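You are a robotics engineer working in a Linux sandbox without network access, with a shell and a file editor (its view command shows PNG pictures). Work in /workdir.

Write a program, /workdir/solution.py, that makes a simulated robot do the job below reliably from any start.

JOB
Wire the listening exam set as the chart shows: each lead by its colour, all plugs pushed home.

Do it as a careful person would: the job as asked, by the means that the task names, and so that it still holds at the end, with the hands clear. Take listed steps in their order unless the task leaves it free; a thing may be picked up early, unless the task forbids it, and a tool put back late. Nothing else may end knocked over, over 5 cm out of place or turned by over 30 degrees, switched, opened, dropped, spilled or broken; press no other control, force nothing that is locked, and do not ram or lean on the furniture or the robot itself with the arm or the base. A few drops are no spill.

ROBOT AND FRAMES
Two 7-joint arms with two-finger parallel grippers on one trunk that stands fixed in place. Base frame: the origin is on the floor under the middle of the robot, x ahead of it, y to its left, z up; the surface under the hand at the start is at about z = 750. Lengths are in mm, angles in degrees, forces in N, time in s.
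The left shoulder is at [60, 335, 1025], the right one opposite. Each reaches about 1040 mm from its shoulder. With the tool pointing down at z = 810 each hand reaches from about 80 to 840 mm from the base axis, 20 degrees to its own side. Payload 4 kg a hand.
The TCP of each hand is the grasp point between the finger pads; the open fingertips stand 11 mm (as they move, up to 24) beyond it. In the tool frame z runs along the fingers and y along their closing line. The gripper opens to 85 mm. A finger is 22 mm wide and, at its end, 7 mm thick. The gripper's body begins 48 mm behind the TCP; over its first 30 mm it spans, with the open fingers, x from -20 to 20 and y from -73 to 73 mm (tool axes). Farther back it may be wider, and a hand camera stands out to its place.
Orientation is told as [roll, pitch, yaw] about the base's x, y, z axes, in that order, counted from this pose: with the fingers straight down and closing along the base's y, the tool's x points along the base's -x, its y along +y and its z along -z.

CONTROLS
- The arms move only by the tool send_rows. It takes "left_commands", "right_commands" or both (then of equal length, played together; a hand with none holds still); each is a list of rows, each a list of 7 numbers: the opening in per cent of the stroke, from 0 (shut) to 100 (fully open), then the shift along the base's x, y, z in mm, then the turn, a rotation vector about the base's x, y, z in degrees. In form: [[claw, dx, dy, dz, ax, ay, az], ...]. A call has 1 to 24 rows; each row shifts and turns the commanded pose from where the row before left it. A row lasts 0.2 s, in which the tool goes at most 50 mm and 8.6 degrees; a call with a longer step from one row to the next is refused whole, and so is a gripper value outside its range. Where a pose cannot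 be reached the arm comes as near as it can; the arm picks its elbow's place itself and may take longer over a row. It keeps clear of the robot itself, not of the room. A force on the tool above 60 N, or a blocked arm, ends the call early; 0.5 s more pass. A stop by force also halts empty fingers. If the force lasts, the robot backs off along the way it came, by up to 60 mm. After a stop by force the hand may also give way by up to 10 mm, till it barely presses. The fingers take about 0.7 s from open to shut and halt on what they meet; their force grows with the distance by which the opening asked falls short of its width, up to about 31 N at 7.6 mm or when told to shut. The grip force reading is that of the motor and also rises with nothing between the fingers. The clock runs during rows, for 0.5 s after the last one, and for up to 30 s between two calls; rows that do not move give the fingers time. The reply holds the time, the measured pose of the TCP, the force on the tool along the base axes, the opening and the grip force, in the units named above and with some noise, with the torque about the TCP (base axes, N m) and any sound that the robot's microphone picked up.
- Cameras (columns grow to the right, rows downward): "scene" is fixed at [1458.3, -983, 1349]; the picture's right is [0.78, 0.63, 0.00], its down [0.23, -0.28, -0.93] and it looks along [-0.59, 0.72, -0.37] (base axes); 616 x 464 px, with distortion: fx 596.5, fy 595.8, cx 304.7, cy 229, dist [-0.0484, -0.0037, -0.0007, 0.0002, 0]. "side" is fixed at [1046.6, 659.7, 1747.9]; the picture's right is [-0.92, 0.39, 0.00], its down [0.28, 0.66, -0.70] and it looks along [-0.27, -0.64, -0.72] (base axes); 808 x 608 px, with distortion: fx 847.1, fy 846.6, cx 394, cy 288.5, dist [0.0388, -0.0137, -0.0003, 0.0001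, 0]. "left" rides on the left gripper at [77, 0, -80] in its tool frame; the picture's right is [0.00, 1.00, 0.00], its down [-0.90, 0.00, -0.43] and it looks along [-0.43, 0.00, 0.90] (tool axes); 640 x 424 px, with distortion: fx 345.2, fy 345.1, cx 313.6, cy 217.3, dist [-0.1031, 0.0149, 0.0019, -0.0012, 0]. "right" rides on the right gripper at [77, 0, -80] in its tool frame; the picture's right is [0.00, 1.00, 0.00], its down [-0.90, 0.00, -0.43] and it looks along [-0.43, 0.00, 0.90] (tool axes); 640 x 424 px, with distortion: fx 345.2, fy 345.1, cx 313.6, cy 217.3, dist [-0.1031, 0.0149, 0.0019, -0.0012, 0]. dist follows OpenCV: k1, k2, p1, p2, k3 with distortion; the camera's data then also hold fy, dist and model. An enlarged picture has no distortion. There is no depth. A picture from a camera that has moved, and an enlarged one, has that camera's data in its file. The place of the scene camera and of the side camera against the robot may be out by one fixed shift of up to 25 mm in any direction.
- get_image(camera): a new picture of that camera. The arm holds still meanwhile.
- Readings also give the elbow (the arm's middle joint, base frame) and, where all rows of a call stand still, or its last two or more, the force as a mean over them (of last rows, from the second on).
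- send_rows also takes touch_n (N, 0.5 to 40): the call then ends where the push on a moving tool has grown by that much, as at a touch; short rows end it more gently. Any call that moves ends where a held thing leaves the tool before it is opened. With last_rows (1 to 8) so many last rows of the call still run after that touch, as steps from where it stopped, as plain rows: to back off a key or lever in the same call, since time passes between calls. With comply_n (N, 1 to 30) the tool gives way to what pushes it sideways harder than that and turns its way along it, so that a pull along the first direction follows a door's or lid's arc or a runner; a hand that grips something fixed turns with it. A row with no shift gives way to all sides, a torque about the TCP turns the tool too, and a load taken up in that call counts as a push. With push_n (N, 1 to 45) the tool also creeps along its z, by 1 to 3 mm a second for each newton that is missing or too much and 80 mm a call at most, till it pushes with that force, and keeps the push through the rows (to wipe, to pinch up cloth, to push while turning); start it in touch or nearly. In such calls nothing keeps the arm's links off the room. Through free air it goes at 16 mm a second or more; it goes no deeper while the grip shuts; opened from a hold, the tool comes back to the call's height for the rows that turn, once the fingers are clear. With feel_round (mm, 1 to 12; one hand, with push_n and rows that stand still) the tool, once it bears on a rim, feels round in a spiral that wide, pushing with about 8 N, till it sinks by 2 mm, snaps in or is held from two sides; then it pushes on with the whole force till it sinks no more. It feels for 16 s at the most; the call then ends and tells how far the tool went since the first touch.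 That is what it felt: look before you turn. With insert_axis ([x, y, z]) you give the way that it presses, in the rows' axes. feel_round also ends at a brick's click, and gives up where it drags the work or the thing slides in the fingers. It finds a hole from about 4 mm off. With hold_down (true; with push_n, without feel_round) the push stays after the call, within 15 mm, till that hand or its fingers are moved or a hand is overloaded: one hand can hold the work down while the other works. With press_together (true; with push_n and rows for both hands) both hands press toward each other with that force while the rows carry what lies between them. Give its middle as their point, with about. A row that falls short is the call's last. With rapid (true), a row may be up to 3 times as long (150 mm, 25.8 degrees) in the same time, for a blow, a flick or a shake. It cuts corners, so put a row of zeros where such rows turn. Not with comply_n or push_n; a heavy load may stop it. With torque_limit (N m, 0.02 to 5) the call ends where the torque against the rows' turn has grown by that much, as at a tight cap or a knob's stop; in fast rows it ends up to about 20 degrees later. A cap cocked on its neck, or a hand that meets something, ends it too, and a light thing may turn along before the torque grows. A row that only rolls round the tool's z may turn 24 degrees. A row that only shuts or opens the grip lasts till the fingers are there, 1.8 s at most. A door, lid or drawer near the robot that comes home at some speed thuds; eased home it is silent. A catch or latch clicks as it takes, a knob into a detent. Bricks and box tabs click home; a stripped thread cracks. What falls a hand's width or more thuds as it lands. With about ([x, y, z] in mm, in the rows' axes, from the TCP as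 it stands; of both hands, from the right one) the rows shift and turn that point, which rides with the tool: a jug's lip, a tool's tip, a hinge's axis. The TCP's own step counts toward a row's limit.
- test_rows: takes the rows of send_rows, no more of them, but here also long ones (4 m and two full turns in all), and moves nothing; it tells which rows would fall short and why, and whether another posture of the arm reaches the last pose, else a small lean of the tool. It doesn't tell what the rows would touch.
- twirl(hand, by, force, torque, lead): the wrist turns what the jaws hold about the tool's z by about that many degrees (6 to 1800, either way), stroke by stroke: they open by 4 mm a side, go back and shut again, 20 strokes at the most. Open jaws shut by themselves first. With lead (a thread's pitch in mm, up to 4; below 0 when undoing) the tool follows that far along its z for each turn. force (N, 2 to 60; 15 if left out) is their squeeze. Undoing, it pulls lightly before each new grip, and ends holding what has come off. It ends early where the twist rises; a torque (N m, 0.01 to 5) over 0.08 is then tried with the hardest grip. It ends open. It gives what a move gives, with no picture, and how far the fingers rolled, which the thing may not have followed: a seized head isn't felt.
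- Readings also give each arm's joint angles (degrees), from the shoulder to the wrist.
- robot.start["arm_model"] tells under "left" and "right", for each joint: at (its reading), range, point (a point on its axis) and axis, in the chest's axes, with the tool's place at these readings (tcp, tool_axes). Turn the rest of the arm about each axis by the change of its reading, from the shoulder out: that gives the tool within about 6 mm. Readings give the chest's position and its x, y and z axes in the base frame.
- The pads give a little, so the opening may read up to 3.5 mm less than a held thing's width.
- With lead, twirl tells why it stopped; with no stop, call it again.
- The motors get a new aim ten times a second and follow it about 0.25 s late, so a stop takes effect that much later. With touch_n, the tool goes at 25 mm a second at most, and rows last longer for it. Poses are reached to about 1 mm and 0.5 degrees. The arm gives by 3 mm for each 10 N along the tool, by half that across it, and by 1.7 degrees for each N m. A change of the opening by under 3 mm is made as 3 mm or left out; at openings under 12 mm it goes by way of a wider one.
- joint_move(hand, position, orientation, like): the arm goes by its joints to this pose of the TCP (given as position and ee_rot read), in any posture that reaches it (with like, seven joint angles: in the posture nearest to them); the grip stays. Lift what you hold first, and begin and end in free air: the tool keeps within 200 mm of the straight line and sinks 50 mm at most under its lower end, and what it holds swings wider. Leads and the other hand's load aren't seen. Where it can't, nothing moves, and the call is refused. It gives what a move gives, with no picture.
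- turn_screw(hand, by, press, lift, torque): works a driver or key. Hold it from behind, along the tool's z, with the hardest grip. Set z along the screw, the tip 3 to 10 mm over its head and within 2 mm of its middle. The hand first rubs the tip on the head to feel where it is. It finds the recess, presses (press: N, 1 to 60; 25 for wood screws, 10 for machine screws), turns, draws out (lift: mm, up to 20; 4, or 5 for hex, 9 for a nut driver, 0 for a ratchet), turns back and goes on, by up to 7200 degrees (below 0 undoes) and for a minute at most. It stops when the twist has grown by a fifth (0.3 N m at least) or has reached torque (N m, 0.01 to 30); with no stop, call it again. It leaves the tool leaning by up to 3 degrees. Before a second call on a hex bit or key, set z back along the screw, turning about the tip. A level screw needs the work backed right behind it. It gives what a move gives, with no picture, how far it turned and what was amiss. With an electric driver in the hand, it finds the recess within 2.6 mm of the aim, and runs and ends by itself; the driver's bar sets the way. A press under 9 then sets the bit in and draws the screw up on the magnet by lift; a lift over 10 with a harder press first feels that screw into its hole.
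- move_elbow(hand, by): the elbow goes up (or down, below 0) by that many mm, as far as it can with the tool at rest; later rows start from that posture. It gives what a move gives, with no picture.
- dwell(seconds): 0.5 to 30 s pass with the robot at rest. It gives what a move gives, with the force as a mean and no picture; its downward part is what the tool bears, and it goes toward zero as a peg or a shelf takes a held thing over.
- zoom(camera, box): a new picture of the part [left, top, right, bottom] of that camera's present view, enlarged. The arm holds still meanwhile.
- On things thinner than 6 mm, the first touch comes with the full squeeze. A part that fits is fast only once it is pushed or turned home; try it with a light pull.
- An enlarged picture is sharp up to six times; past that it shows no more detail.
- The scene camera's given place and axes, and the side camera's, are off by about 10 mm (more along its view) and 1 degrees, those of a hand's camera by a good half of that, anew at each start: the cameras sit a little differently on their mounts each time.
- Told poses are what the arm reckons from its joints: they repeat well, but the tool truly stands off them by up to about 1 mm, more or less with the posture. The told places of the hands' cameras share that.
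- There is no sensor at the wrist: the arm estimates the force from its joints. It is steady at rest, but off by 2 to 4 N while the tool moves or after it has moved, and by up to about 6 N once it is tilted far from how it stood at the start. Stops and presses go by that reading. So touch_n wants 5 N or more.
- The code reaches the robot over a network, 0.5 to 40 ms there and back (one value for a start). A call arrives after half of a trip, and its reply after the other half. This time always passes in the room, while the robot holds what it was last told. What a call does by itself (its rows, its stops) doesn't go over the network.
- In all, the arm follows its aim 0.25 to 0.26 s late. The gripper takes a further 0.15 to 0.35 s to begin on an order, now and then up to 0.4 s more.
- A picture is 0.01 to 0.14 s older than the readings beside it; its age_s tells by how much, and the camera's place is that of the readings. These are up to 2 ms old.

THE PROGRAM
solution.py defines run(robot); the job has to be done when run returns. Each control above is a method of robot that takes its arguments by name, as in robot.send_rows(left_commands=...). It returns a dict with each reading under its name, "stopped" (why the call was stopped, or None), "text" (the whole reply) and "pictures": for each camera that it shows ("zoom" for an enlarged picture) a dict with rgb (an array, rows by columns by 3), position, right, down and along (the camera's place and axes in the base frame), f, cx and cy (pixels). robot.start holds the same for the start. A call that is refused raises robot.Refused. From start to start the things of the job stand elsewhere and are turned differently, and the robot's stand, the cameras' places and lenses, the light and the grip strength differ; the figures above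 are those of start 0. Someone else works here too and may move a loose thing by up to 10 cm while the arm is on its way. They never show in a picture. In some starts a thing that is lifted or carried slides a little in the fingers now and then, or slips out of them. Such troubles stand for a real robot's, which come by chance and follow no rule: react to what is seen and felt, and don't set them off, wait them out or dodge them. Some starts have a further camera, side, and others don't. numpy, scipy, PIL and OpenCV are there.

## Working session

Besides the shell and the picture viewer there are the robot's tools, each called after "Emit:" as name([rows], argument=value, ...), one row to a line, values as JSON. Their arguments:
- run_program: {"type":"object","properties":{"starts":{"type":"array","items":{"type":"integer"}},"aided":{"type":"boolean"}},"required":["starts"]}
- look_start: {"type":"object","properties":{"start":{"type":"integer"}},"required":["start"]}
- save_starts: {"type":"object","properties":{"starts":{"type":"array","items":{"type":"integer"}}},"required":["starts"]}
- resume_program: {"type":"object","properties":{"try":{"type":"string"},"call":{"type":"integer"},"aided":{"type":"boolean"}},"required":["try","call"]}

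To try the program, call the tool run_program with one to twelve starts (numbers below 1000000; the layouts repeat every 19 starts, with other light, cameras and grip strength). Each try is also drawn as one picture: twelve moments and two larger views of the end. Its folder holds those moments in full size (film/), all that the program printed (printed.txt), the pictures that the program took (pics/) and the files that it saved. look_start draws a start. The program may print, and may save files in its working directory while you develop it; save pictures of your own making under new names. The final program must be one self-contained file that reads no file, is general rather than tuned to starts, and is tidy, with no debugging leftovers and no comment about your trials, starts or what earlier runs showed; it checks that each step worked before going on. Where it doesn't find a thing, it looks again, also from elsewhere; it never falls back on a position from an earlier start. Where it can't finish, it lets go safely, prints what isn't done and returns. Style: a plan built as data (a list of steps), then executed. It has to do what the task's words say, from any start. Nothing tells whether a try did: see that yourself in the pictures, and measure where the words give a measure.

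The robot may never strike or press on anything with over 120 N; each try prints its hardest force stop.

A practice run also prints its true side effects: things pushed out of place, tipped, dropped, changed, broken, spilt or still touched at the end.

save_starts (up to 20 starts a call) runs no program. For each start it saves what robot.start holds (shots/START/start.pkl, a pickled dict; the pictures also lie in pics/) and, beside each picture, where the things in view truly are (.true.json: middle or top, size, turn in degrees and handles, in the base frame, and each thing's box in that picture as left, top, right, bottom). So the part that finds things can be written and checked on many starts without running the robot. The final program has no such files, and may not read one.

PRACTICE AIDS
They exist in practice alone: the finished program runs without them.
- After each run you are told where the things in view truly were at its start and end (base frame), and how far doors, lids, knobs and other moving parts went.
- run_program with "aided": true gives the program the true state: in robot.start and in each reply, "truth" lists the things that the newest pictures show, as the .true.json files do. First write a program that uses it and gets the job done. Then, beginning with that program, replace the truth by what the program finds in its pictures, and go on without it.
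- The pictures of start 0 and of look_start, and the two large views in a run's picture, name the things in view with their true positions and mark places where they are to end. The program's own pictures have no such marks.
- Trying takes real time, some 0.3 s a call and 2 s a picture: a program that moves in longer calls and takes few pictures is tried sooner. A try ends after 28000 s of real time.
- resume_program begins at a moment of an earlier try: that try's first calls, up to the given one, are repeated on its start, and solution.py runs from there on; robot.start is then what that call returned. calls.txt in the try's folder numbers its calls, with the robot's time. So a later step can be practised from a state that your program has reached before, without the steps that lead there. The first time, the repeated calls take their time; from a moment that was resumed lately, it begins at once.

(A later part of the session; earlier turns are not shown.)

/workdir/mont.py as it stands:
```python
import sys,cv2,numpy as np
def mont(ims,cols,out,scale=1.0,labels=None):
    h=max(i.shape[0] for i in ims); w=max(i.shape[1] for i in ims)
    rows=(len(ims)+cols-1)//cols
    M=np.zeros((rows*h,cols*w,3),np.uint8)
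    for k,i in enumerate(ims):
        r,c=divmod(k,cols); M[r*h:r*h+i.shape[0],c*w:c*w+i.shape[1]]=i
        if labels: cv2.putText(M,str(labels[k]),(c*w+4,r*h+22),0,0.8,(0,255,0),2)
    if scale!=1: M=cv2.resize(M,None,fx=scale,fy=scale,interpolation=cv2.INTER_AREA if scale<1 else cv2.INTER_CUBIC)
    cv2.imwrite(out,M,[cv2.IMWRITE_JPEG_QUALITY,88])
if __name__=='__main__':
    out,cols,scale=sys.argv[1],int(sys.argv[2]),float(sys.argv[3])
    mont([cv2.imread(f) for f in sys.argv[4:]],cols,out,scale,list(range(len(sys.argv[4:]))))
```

View /workdir/view/a.jpg

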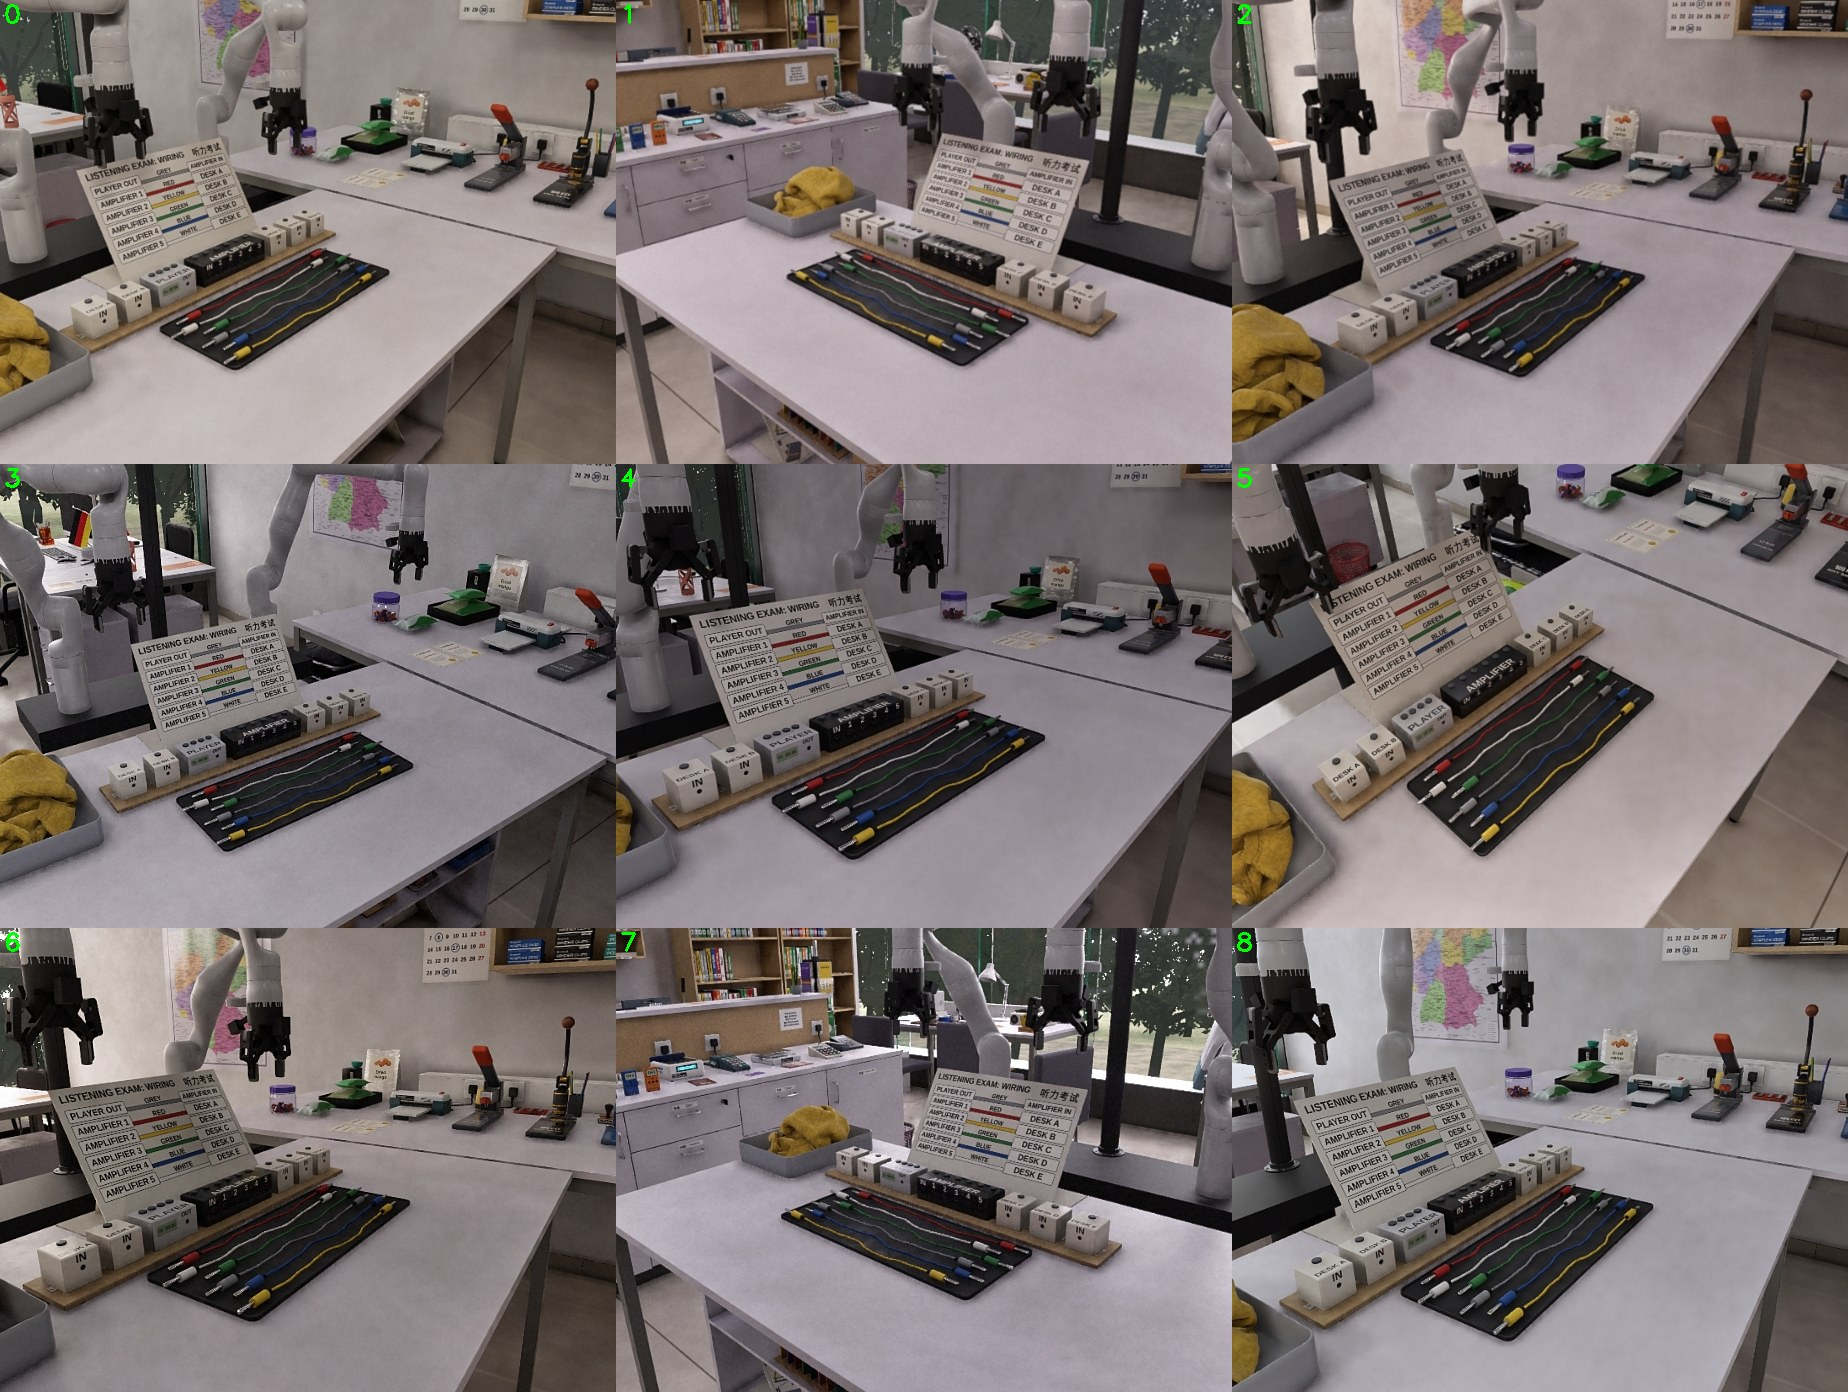

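View /workdir/view/b.jpg

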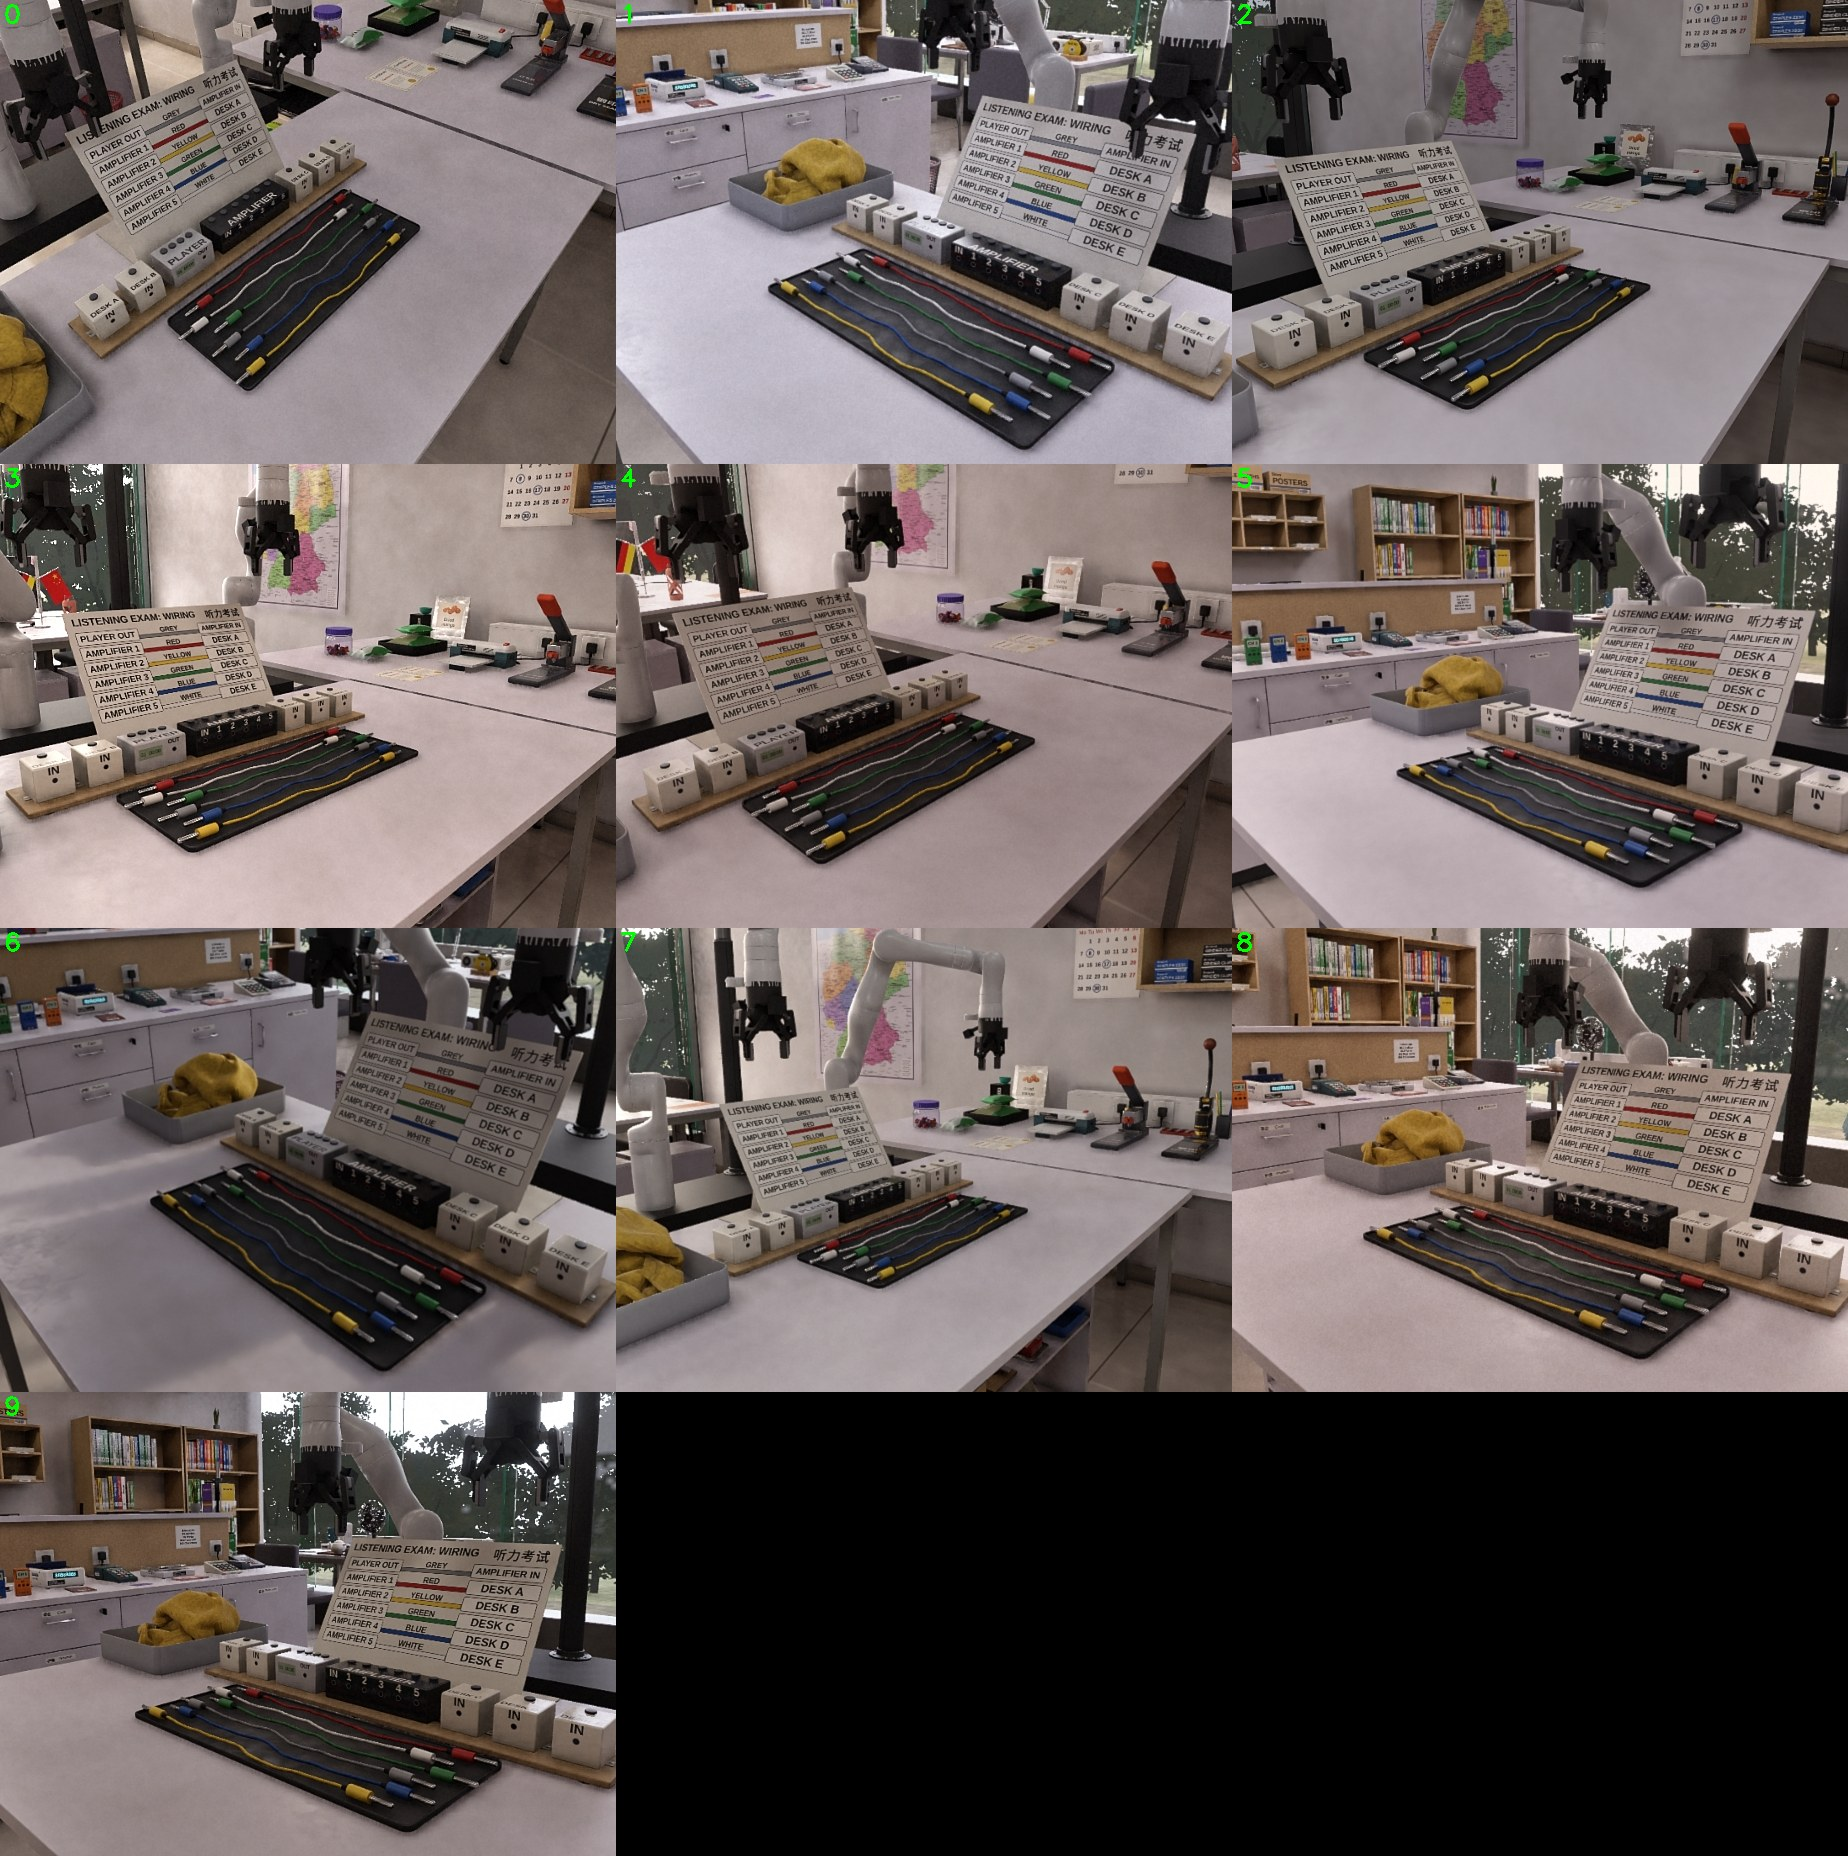

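```bash
cd /workdir; python3 -c "
import pickle,json,glob
for i in range(19):
    d=pickle.load(open(f'shots/{i}/start.pkl','rb'))
    T={}
    for f in glob.glob(f'shots/{i}/pics/*.true.json'):
        for t in json.load(open(f))['things']:
            T[(t['name'],tuple(t['centre']))]=t
    print(i,d['left_position'],d['right_position'],d['left_ee_rot'],d['right_ee_rot'],d['chest position'],[(c,p['rgb'].shape[:2],p['f']) for c,p in d['pictures'].items()])
    print('   ',[(k[0].split()[0][:3],)+tuple(int(x) for x in k[1]) for k in sorted(T) if 'plug' in k[0]], set(k[0] for k in T if 'plug' not in k[0] and 'lead' not in k[0]))
"
```

```text
0 [526.4, 134.7, 1013.3] [458.8, -291.4, 1056.6] [0.0, 0.0, 0.0] [0.1, 0.0, -0.1] [0.0, 0.0, 1024.8] [('scene', (464, 616), 596.5), ('right', (424, 640), 345.2), ('left', (424, 640), 345.2), ('side', (608, 808), 847.1)]
    [('blu', 778, -300, 761), ('blu', 778, 120, 761), ('gre', 710, -285, 761), ('gre', 710, 135, 762), ('gre', 744, -320, 761), ('gre', 744, 100, 761), ('red', 642, -295, 761), ('red', 642, 125, 761), ('yel', 812, -330, 762), ('yel', 812, 90, 761)] set()
1 [449.2, 97.0, 1098.1] [452.9, -300.2, 1057.1] [0.0, 0.0, 0.0] [0.0, 0.0, 0.0] [0.0, -0.1, 1024.7] [('scene', (464, 616), 596.5), ('right', (424, 640), 345.2), ('left', (424, 640), 345.2), ('side', (608, 808), 727.3)]
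    [('blu', 778, -301, 761), ('blu', 783, 119, 761), ('gre', 710, -285, 761), ('gre', 715, 135, 762), ('gre', 744, -320, 761), ('gre', 749, 100, 761), ('red', 642, -294, 761), ('red', 647, 126, 761), ('yel', 812, -331, 762), ('yel', 817, 89, 761)] set()
2 [540.0, 65.2, 1076.3] [420.3, -345.3, 1085.2] [0.0, -0.1, 0.0] [0.1, -0.1, -0.1] [-0.0, 0.0, 1024.8] [('scene', (464, 616), 596.5), ('right', (424, 640), 345.2), ('left', (424, 640), 345.2), ('side', (608, 808), 656.8)]
    [('blu', 778, -300, 761), ('blu', 778, 120, 761), ('gre', 710, -285, 761), ('gre', 710, 135, 762), ('gre', 744, -320, 761), ('gre', 744, 100, 761), ('red', 642, -295, 761), ('red', 642, 125, 761), ('yel', 812, -330, 762), ('yel', 812, 90, 761)] set()
3 [441.2, 612.4, 1060.5] [451.0, -303.0, 1092.4] [0.0, -0.1, 0.0] [0.0, 0.0, 0.0] [0.0, -0.2, 1024.7] [('scene', (464, 616), 596.5), ('right', (424, 640), 345.2), ('left', (424, 640), 345.2), ('side', (608, 808), 847.1)]
    [('blu', 830, 169, 761), ('blu', 832, -251, 761), ('gre', 762, 183, 762), ('gre', 764, -237, 761), ('gre', 797, 149, 761), ('gre', 798, -271, 761), ('red', 694, 173, 761), ('red', 696, -247, 761), ('yel', 865, 139, 761), ('yel', 866, -281, 762)] set()
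4 [518.2, 163.5, 1026.0] [460.0, -364.1, 1061.6] [0.0, 0.0, 0.0] [0.0, -0.1, 0.0] [0.3, 0.1, 1024.7] [('scene', (464, 616), 496.5), ('right', (424, 640), 345.2), ('left', (424, 640), 345.2), ('side', (608, 808), 665.3)]
    [('blu', 828, -300, 761), ('blu', 828, 120, 761), ('gre', 760, -285, 761), ('gre', 760, 135, 762), ('gre', 794, -320, 761), ('gre', 794, 100, 761), ('red', 692, -295, 761), ('red', 692, 125, 761), ('yel', 862, -330, 762), ('yel', 862, 90, 761)] set()
5 [516.4, 168.9, 1036.5] [477.8, -259.0, 1042.5] [0.0, 0.0, 0.0] [0.0, 0.0, 0.0] [0.2, 0.1, 1024.7] [('scene', (464, 616), 482.3), ('right', (424, 640), 345.2), ('left', (424, 640), 345.2), ('side', (608, 808), 847.1)]
    [('blu', 828, -200, 761), ('blu', 828, 220, 761), ('gre', 760, -185, 761), ('gre', 760, 235, 762), ('gre', 794, -220, 761), ('gre', 794, 200, 761), ('red', 692, -195, 761), ('red', 692, 225, 761), ('yel', 862, -230, 762), ('yel', 862, 190, 761)] set()
6 [527.5, 129.7, 1013.2] [454.9, -297.2, 1073.8] [0.0, 0.0, 0.0] [0.0, 0.0, 0.0] [0.0, -0.0, 1024.7] [('scene', (464, 616), 517.1), ('right', (424, 640), 345.2), ('left', (424, 640), 345.2), ('side', (608, 808), 847.1)]
    [('blu', 778, -250, 761), ('blu', 778, 170, 761), ('gre', 710, -235, 761), ('gre', 710, 185, 762), ('gre', 744, -270, 761), ('gre', 744, 150, 761), ('red', 642, -245, 761), ('red', 642, 175, 761), ('yel', 812, -280, 762), ('yel', 812, 140, 761)] set()
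7 [449.7, 95.6, 1120.5] [446.0, -310.5, 1119.0] [0.0, 0.0, 0.0] [0.0, -0.1, 0.0] [-0.0, -0.0, 1024.9] [('scene', (464, 616), 596.5), ('right', (424, 640), 345.2), ('left', (424, 640), 345.2), ('side', (608, 808), 679.7)]
    [('blu', 778, -300, 761), ('blu', 778, 120, 761), ('gre', 710, -285, 761), ('gre', 710, 135, 762), ('gre', 744, -320, 761), ('gre', 744, 100, 761), ('red', 642, -295, 761), ('red', 642, 125, 761), ('yel', 812, -330, 762), ('yel', 812, 90, 761)] set()
8 [325.7, 557.0, 1083.6] [412.1, -203.9, 1082.7] [0.0, 0.0, 0.0] [0.1, 0.0, 0.1] [-0.2, -0.0, 1024.7] [('scene', (464, 616), 528.4), ('right', (424, 640), 345.2), ('left', (424, 640), 345.2), ('side', (608, 808), 847.1)]
    [('blu', 828, -200, 761), ('blu', 828, 220, 761), ('gre', 760, -185, 761), ('gre', 760, 235, 762), ('gre', 794, -220, 761), ('gre', 794, 200, 761), ('red', 692, -195, 761), ('red', 692, 225, 761), ('yel', 862, -230, 762), ('yel', 862, 190, 761)] set()
9 [520.2, 157.2, 1022.9] [454.1, -298.9, 1060.0] [0.0, 0.0, 0.0] [0.0, 0.0, -0.1] [-0.0, -0.0, 1024.8] [('scene', (464, 616), 497.0), ('right', (424, 640), 345.2), ('left', (424, 640), 345.2), ('side', (608, 808), 847.1)]
    [('blu', 778, -250, 761), ('blu', 778, 170, 761), ('gre', 710, -235, 761), ('gre', 710, 185, 762), ('gre', 744, -270, 761), ('gre', 744, 150, 761), ('red', 642, -245, 761), ('red', 642, 175, 761), ('yel', 812, -280, 762), ('yel', 812, 140, 761)] set()
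10 [523.7, 145.4, 1024.7] [461.4, -286.7, 1087.2] [0.0, -0.1, 0.0] [0.1, 0.0, 0.1] [-0.1, 0.1, 1024.8] [('scene', (464, 616), 591.0), ('right', (424, 640), 345.2), ('left', (424, 640), 345.2), ('side', (608, 808), 730.4)]
    [('blu', 778, -300, 761), ('blu', 778, 120, 761), ('gre', 710, -285, 761), ('gre', 710, 135, 762), ('gre', 744, -320, 761), ('gre', 744, 100, 761), ('red', 642, -295, 761), ('red', 642, 125, 761), ('yel', 812, -330, 762), ('yel', 812, 90, 761)] set()
11 [442.4, 610.4, 1062.0] [403.4, -221.3, 1089.8] [0.0, 0.0, 0.0] [-0.1, 0.0, -0.1] [0.0, -0.0, 1024.7] [('scene', (464, 616), 529.8), ('right', (424, 640), 345.2), ('left', (424, 640), 345.2), ('side', (608, 808), 847.1)]
    [('blu', 778, -250, 761), ('blu', 778, 170, 761), ('gre', 710, -235, 761), ('gre', 710, 185, 762), ('gre', 744, -270, 761), ('gre', 744, 150, 761), ('red', 642, -245, 761), ('red', 642, 175, 761), ('yel', 812, -280, 762), ('yel', 812, 140, 761)] set()
12 [442.1, 126.6, 1092.4] [418.7, -346.6, 1111.0] [0.0, 0.0, 0.0] [0.0, 0.0, -0.1] [0.1, -0.0, 1024.9] [('scene', (464, 616), 521.5), ('right', (424, 640), 345.2), ('left', (424, 640), 345.2), ('side', (608, 808), 847.1)]
    [('blu', 778, -300, 761), ('blu', 778, 120, 761), ('gre', 710, -285, 761), ('gre', 710, 135, 762), ('gre', 744, -320, 761), ('gre', 744, 100, 761), ('red', 642, -295, 761), ('red', 642, 125, 761), ('yel', 812, -330, 762), ('yel', 812, 90, 761)] set()
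13 [449.5, 95.9, 1074.4] [461.3, -286.5, 1093.7] [0.0, 0.0, 0.0] [0.0, 0.0, 0.0] [0.1, 0.0, 1024.7] [('scene', (464, 616), 523.2), ('right', (424, 640), 345.2), ('left', (424, 640), 345.2), ('side', (608, 808), 538.6)]
    [('blu', 778, -300, 761), ('blu', 778, 120, 761), ('gre', 710, -285, 761), ('gre', 710, 135, 762), ('gre', 744, -320, 761), ('gre', 744, 100, 761), ('red', 642, -295, 761), ('red', 642, 125, 761), ('yel', 812, -330, 762), ('yel', 812, 90, 761)] set()
14 [538.7, 69.9, 1092.7] [471.5, -270.7, 1054.2] [-0.1, 0.0, 0.0] [0.0, -0.1, 0.0] [0.1, -0.1, 1024.8] [('scene', (464, 616), 596.5), ('right', (424, 640), 345.2), ('left', (424, 640), 345.2), ('side', (608, 808), 738.2)]
    [('blu', 778, -300, 761), ('blu', 778, 120, 761), ('gre', 710, -285, 761), ('gre', 710, 135, 762), ('gre', 744, -320, 761), ('gre', 744, 100, 761), ('red', 642, -295, 761), ('red', 642, 125, 761), ('yel', 812, -330, 762), ('yel', 812, 90, 761)] set()
15 [452.3, 78.3, 1033.3] [457.3, -294.0, 1041.6] [0.0, 0.1, -0.2] [0.0, 0.0, 0.0] [0.1, 0.0, 1024.8] [('scene', (464, 616), 577.3), ('right', (424, 640), 345.2), ('left', (424, 640), 345.2), ('side', (608, 808), 685.3)]
    [('blu', 778, -300, 761), ('blu', 778, 120, 761), ('gre', 710, -285, 761), ('gre', 710, 135, 762), ('gre', 744, -320, 761), ('gre', 744, 100, 761), ('red', 642, -295, 761), ('red', 642, 125, 761), ('yel', 812, -330, 762), ('yel', 812, 90, 761)] set()
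16 [460.9, 582.2, 1044.3] [401.6, -223.8, 1116.9] [0.0, 0.0, 0.0] [0.0, -0.1, 0.0] [0.1, -0.0, 1024.8] [('scene', (464, 616), 596.5), ('right', (424, 640), 345.2), ('left', (424, 640), 345.2), ('side', (608, 808), 670.6)]
    [('blu', 778, -300, 761), ('blu', 778, 120, 761), ('gre', 710, -285, 761), ('gre', 710, 135, 762), ('gre', 744, -320, 761), ('gre', 744, 100, 761), ('red', 642, -295, 761), ('red', 642, 125, 761), ('yel', 812, -330, 762), ('yel', 812, 90, 761)] set()
17 [539.2, 67.0, 1074.4] [446.9, -308.9, 1051.5] [0.0, 0.0, 0.0] [0.0, 0.0, 0.0] [-0.1, -0.2, 1024.8] [('scene', (464, 616), 596.5), ('right', (424, 640), 345.2), ('left', (424, 640), 345.2), ('side', (608, 808), 719.4)]
    [('blu', 778, -300, 761), ('blu', 778, 120, 761), ('gre', 710, -285, 761), ('gre', 710, 135, 762), ('gre', 744, -320, 761), ('gre', 744, 100, 761), ('red', 642, -295, 761), ('red', 642, 125, 761), ('yel', 812, -330, 762), ('yel', 812, 90, 761)] set()
18 [454.1, 71.5, 1085.5] [457.2, -294.6, 1035.3] [0.0, 0.0, 0.0] [0.0, -0.1, -0.1] [0.1, 0.2, 1024.8] [('scene', (464, 616), 596.5), ('right', (424, 640), 345.2), ('left', (424, 640), 345.2), ('side', (608, 808), 847.1)]
    [('blu', 778, -300, 761), ('blu', 778, 120, 761), ('gre', 710, -285, 761), ('gre', 710, 135, 762), ('gre', 744, -320, 761), ('gre', 744, 100, 761), ('red', 642, -295, 761), ('red', 642, 125, 761), ('yel', 812, -330, 762), ('yel', 812, 90, 761)] set()
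```

```bash
cd /workdir; cat > lib0.py <<'E'
import numpy as np, pickle, cv2, time
from scipy.spatial.transform import Rotation as Rot
R0=np.diag([-1.,1,-1])
def rpy(r): return Rot.from_euler('xyz',r,degrees=True)
class A:
    def __init__(s,robot):
        s.r=robot; s.last=robot.start; s.claw={'left':100,'right':100}; s.n=0; s.log=[]
    def pos(s,h): return np.array(s.last[h+'_position'],float)
    def rot(s,h): return rpy(s.last[h+'_ee_rot'])
    def send(s,h,rows,**k):
        for i in range(0,len(rows),24):
            s.last=s.r.send_rows(**{h+'_commands':rows[i:i+24]},**k)
            if s.last['stopped']: print('STOP',s.last['stopped']); break
        return s.last
    def rel(s,h,d,rv=(0,0,0),step=40,claw=None,**k):
        d=np.array(d,float); rv=np.array(rv,float)
        if claw is not None: s.claw[h]=claw
        n=int(max(1,np.ceil(np.linalg.norm(d)/step),np.ceil(np.linalg.norm(rv)/8.4)))
        return s.send(h,[[s.claw[h],*(d/n),*(rv/n)]]*n,**k)
    def go(s,h,p,r=None,**k):
        rv=(0,0,0) if r is None else np.degrees((rpy(r)*s.rot(h).inv()).as_rotvec())
        return s.rel(h,np.array(p)-s.pos(h),rv,**k)
    def show(s,h,tag=''):
        L=s.last; print(tag,L['clock'],h,*[L[h+'_'+k] for k in ('position','ee_rot','force','wrist_torque','gripper_width','grip_force','joint angles')],L['stopped'])
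    def snap(s,cam,box=None,tag=''):
        t=time.time()
        r=s.r.get_image(camera=cam) if box is None else s.r.zoom(camera=cam,box=box)
        p=r['pictures']['zoom' if box else cam]
        s.log.append(dict(tag=tag,cam=cam,pic=p,state={k:v for k,v in r.items() if k!='pictures'}))
        print('snap',len(s.log)-1,tag,cam,p['rgb'].shape,p['f'],round(time.time()-t,1))
        return p
    def save(s): pickle.dump(s.log,open('log.pkl','wb'))
E
cat lib0.py > solution.py; cat >> solution.py <<'E'
def run(robot):
    a=A(robot)
    print(robot.start.get('truth'))
    t=time.time()
    r=a.go('left',[700,135,1013]); print(time.time()-t, list(r['pictures'])); print(r['text'])
    a.rel('left',[0,0,-40],[0,0,180]); a.show('left')
    a.snap('left',tag='high')
    a.go('left',[720,130,860],[0,30,180-0.01]); a.show('left')
    a.snap('left',tag='t1')
    a.go('left',[720,130,860],[0,-30,180-0.01]); a.show('left')
    a.snap('left',tag='t2')
    r=robot.zoom(camera='left',box=[160,106,480,318]); print(r['text']); print({k:v for k,v in r['pictures']['zoom'].items() if k!='rgb'}, r['pictures']['zoom']['rgb'].shape)
    a.go('left',[720,-50,860]); a.show('left')
    a.snap('left',tag='t3')
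    a.snap('left',[160,106,480,318],tag='t3z')
    a.go('left',[720,-280,860]); a.show('left')
    a.snap('left',tag='t4')
    a.snap('scene',[60,200,360,380],tag='sz')
    print(a.log[-1]['state'])
    a.save()
E
```

```text
(no output)
```

Emit:
run_program(starts=[0], aided=true)

```text
start 0: the program ran to its end; ended at 14 s after 14 calls; force stops 0; side effects: none; picture: runs/002_start0/film.png
truly, at the start (base frame, mm): grey lead middle [744.0, -110.0, 757.0]; grey plug middle [744.0, -320.0, 761.0], turned -178.0 degrees; grey plug middle [744.0, 100.0, 761.0], turned -2.0 degrees; red lead middle [642.0, -85.0, 757.0]; red plug middle [642.0, -295.0, 761.0], turned -4.0 degrees; red plug middle [642.0, 125.0, 761.0], turned -108.0 degrees; yellow lead middle [812.0, -120.0, 757.0]; yellow plug middle [812.0, -330.0, 762.0], turned -95.0 degrees; yellow plug middle [812.0, 90.0, 761.0], turned -2.0 degrees; green lead middle [710.0, -75.0, 757.0]; green plug middle [710.0, -285.0, 761.0], turned -8.0 degrees; green plug middle [710.0, 135.0, 762.0], turned -104.0 degrees; blue lead middle [778.0, -90.0, 757.0]; blue plug middle [778.0, -300.0, 761.0], turned -178.0 degrees; blue plug middle [778.0, 120.0, 761.0], turned -2.0 degrees; white lead middle [676.0, -125.0, 757.0]
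truly, at the end (base frame, mm): grey lead middle [744.0, -110.0, 757.0]; grey plug middle [744.0, -320.0, 761.0], turned -178.0 degrees; grey plug middle [744.0, 100.0, 761.0], turned -2.0 degrees; red lead middle [642.0, -85.0, 757.0]; red plug middle [642.0, -295.0, 761.0], turned -4.0 degrees; red plug middle [642.0, 125.0, 761.0], turned -108.0 degrees; yellow lead middle [812.0, -120.0, 757.0]; yellow plug middle [812.0, -330.0, 762.0], turned -95.0 degrees; yellow plug middle [812.0, 90.0, 761.0], turned -2.0 degrees; green lead middle [710.0, -75.0, 757.0]; green plug middle [710.0, -285.0, 761.0], turned -8.0 degrees; green plug middle [710.0, 135.0, 762.0], turned -104.0 degrees; blue lead middle [778.0, -90.0, 757.0]; blue plug middle [778.0, -300.0, 761.0], turned -178.0 degrees; blue plug middle [778.0, 120.0, 761.0], turned -2.0 degrees; white lead middle [676.0, -125.0, 757.0]
s own': '', 'truth': [{'name': 'grey lead', 'centre': [744.0, -110.0, 757.0], 'corners': [[744.0, 67.0, 761.0], [744.0, 67.0, 761.0], [744.0, -287.0, 761.0], [744.0, -287.0, 761.0]], 'top_z': 761.0}, {'name': 'grey plug', 'centre': [744.0, -320.0, 761.0], 'size': [14.0, 14.0, 70.0], 'yaw': -178.0, 'tilt': 90, 'foot_top_z': [754.0, 768.0]}, {'name': 'grey plug', 'centre': [744.0, 100.0, 761.0], 'size': [14.0, 14.0, 70.0], 'yaw': -2.0, 'tilt': 90, 'foot_top_z': [754.0, 768.0]}, {'name': 'red lead', 'centre': [642.0, -85.0, 757.0], 'corners': [[642.0, 92.0, 761.0], [642.0, 92.0, 761.0], [642.0, -262.0, 761.0], [642.0, -262.0, 761.0]], 'top_z': 761.0}, {'name': 'red plug', 'centre': [642.0, -295.0, 761.0], 'size': [14.0, 14.0, 70.0], 'yaw': -4.0, 'tilt': 90, 'foot_top_z': [754.0, 768.0]}, {'name': 'red plug', 'centre': [642.0, 125.0, 761.0], 'size': [14.0, 14.0, 70.0], 'yaw': -108.0,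 'tilt': 91, 'foot_top_z': [754.0, 769.0]}, {'name': 'yellow lead', 'centre': [812.0, -120.0, 757.0], 'corners': [[812.0, 57.0, 761.0], [812.0, 57.0, 761.0], [812.0, -297.0, 761.0], [812.0, -297.0, 761.0]], 'top_z': 761.0}, {'name': 'yellow plug', 'centre': [812.0, -330.0, 762.0], 'size': [14.0, 14.0, 70.0], 'yaw': -95.0, 'tilt': 91, 'foot_top_z': [754.0, 769.0]}, {'name': 'yellow plug', 'centre': [812.0, 90.0, 761.0], 'size': [14.0, 14.0, 70.0], 'yaw': -2.0, 'tilt': 90, 'foot_top_z': [754.0, 768.0]}, {'name': 'green lead', 'centre': [710.0, -75.0, 757.0], 'corners': [[710.0, 102.0, 761.0], [710.0, 102.0, 761.0], [710.0, -252.0, 761.0], [710.0, -252.0, 761.0]], 'top_z': 761.0}, {'name': 'green plug', 'centre': [710.0, -285.0, 761.0], 'size': [14.0, 14.0, 70.0], 'yaw': -8.0, 'tilt': 90, 'foot_top_z': [754.0, 768.0]}, {'name': 'green plug', 'centre': [710.0, 135.0, 762.0], 'size': [14.0, 14.0, 70.0], 'yaw': -104.0, 'tilt': 92, 'foot_top_z': [754.0, 770.0]}, {'name': 'blue lead', 'centre': [778.0, -90.0, 757.0], 'corners': [[778.0, 87.0, 761.0], [778.0, 87.0, 761.0], [778.0, -267.0, 761.0], [778.0, -267.0, 761.0]], 'top_z': 761.0}, {'name': 'blue plug', 'centre': [778.0, -300.0, 761.0], 'size': [14.0, 14.0, 70.0], 'yaw': -178.0, 'tilt': 90, 'foot_top_z': [754.0, 768.0]}, {'name': 'blue plug', 'centre': [778.0, 120.0, 761.0], 'size': [14.0, 14.0, 70.0], 'yaw': -2.0, 'tilt': 90, 'foot_top_z': [754.0, 768.0]}, {'name': 'white lead', 'centre': [676.0, -125.0, 757.0], 'corners': [[676.0, 52.0, 761.0], [676.0, 52.0, 761.0], [676.0, -302.0, 761.0], [676.0, -302.0, 761.0]], 'top_z': 761.0}]}
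```

```bash
cd /workdir; ls runs/002_start0 runs/002_start0/*/; cut -c1-420 runs/002_start0/printed.txt; cat runs/002_start0/calls.txt | cut -c1-200
cat > showlog.py <<'E'
import sys,pickle,cv2
from mont import mont
L=pickle.load(open(sys.argv[1]+'/log.pkl','rb'))
idx=[int(x) for x in sys.argv[4:]] or range(len(L))
mont([L[i]['pic']['rgb'][...,::-1] for i in idx],int(sys.argv[2]),'view/a.jpg',float(sys.argv[3]),[f"{i} {L[i]['tag']}" for i in idx])
E
python3 showlog.py runs/002_start0 2 1
```

```text
runs/002_start0:
calls.txt
film
film.png
log.pkl
pics
printed.txt
solution.py

runs/002_start0/film/:
00_0s.png
01_0s.png
02_7s.png
03_7s.png
04_7s.png
05_7s.png
06_13s.png
07_13s.png
08_13s.png
09_13s.png
10_14s.png
11_14s.png

runs/002_start0/pics/:
000_left.json
000_left.png
000_right.json
000_right.png
000_scene.json
000_scene.png
000_side.json
000_side.png
004_left.json
004_left.png
006_left.json
006_left.png
008_left.json
008_left.png
009_zoom.json
009_zoom.png
012_left.json
012_left.png
013_zoom.json
013_zoom.png
015_left.json
015_left.png
016_zoom.json
016_zoom.png
[{'name': 'grey lead', 'centre': [744.0, -110.0, 757.0], 'corners': [[744.0, 67.0, 761.0], [744.0, 67.0, 761.0], [744.0, -287.0, 761.0], [744.0, -287.0, 761.0]], 'top_z': 761.0}, {'name': 'grey plug', 'centre': [744.0, -320.0, 761.0], 'size': [14.0, 14.0, 70.0], 'yaw': -178.0, 'tilt': 90, 'foot_top_z': [754.0, 768.0]}, {'name': 'grey plug', 'centre': [744.0, 100.0, 761.0], 'size': [14.0, 14.0, 70.0], 'yaw': -2.0, 'ti
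1.3566579818725586 []
clock: 2.0
left_position: [699.5, 135.1, 1012.0]
left_ee_rot: [0.0, 0.0, 0.0]
left_force: [-1.0, -2.0, 0.2]
left_wrist_torque: [0.26, -0.06, 0.19]
left_gripper_width: 85.3
left_grip_force: 0.0
left_joint angles: [14.4, 62.7, -31.3, 10.7, 29.0, 108.1, 159.8]
left_elbow: [422.2, 243.9, 1221.1]
right_position: [458.8, -291.4, 1056.6]
right_ee_rot: [0.1, 0.0, -0.1]
right_force: [0.4, 0.1, -1.3]
right_wrist_torque: [0.04, 0.06, 0.0]
right_gripper_width: 85.3
right_grip_force: 0.0
right_joint angles: [-43.5, 35.1, -84.1, 88.2, 34.8, 88.1, 139.3]
right_elbow: [223.9, -501.1, 1373.0]
left joints allow a turn about the tool's z of: [10.0, -330.0]
chest position: [0.0, 0.0, 1024.8]
chest axes: [[1.0, 0.0, 0.0], [0.0, 1.0, 0.0], [0.0, 0.0, 1.0]]
 7.0 left [699.7, 135.4, 973.7] [0.0, 0.0, -180.0] [-1.6, -2.6, 0.0] [0.36, -0.08, 0.13] 85.3 0.0 [14.2, 58.5, -13.1, 25.3, 11.2, 96.7, -19.9] None
snap 0 high left (424, 640, 3) 345.2 0.8
 9.5 left [720.8, 129.6, 859.3] [-0.1, 30.1, -179.9] [0.2, -3.4, -0.7] [0.41, 0.17, 0.36] 85.3 0.1 [11.2, 46.8, -18.5, 82.8, 49.5, 31.9, -59.3] None
snap 1 t1 left (424, 640, 3) 345.2 0.5
 11.9 left [719.0, 130.9, 860.0] [0.2, -6.3, -179.9] [-1.6, -1.8, -0.3] [0.41, -0.01, 0.1] 85.3 0.0 [15.5, 78.2, -20.8, 2.4, 18.6, 105.6, -17.0] None
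snap 2 t2 left (424, 640, 3) 345.2 0.5
1.92 times; it has an f, cx and cy of its own
{'position': array([804.9, 131.2, 930. ]), 'right': array([ 0.0029, -1.    ,  0.0046]), 'down': array([-8.497e-01, -1.000e-04,  5.272e-01]), 'along': array([-0.5272, -0.0055, -0.8497]), 'f': 663.0, 'cx': 305.7, 'cy': 222.6, 'age_s': 0.023} (422, 640, 3)
 12.8 left [717.4, 119.0, 859.6] [0.5, -6.1, 180.0] [-1.9, -1.2, 1.0] [0.17, 0.01, 0.08] 85.3 0.1 [16.6, 78.7, -20.8, 1.1, 18.4, 105.9, -17.5] None
snap 3 t3 left (424, 640, 3) 345.2 0.6
snap 4 t3z left (422, 640, 3) 663.0 0.4
 13.9 left [715.6, 109.8, 859.6] [0.5, -5.9, 180.0] [-0.4, -1.2, -0.6] [0.17, 0.17, 0.1] 85.3 0.0 [17.4, 78.7, -20.7, 1.1, 18.3, 105.7, -18.3] None
snap 5 t4 left (424, 640, 3) 345.2 0.5
snap 6 sz scene (462, 616, 3) 1211.5 0.5
{'stopped': None, 'text': '2.03 times; it has an f, cx and cy of its own', '2.03 times; it has an f, cx and cy of its own': '', 'truth': [{'name': 'grey lead', 'centre': [744.0, -110.0, 757.0], 'corners': [[744.0, 67.0, 761.0], [744.0, 67.0, 761.0], [744.0, -287.0, 761.0], [744.0, -287.0, 761.0]], 'top_z': 761.0}, {'name': 'grey plug', 'centre': [744.0, -320.0, 761.0], 'size': [14.0, 14.0, 70.0], 'yaw': -178.0, 'tilt
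1 2.0 s send_rows
2 7.0 s send_rows
3 7.0 s get_image
4 9.5 s send_rows
5 9.5 s get_image
6 11.9 s send_rows
7 11.9 s get_image
8 11.9 s zoom
9 12.8 s send_rows
10 12.8 s get_image
11 12.9 s zoom
12 13.9 s send_rows
13 14.0 s get_image
14 14.0 s zoom
```

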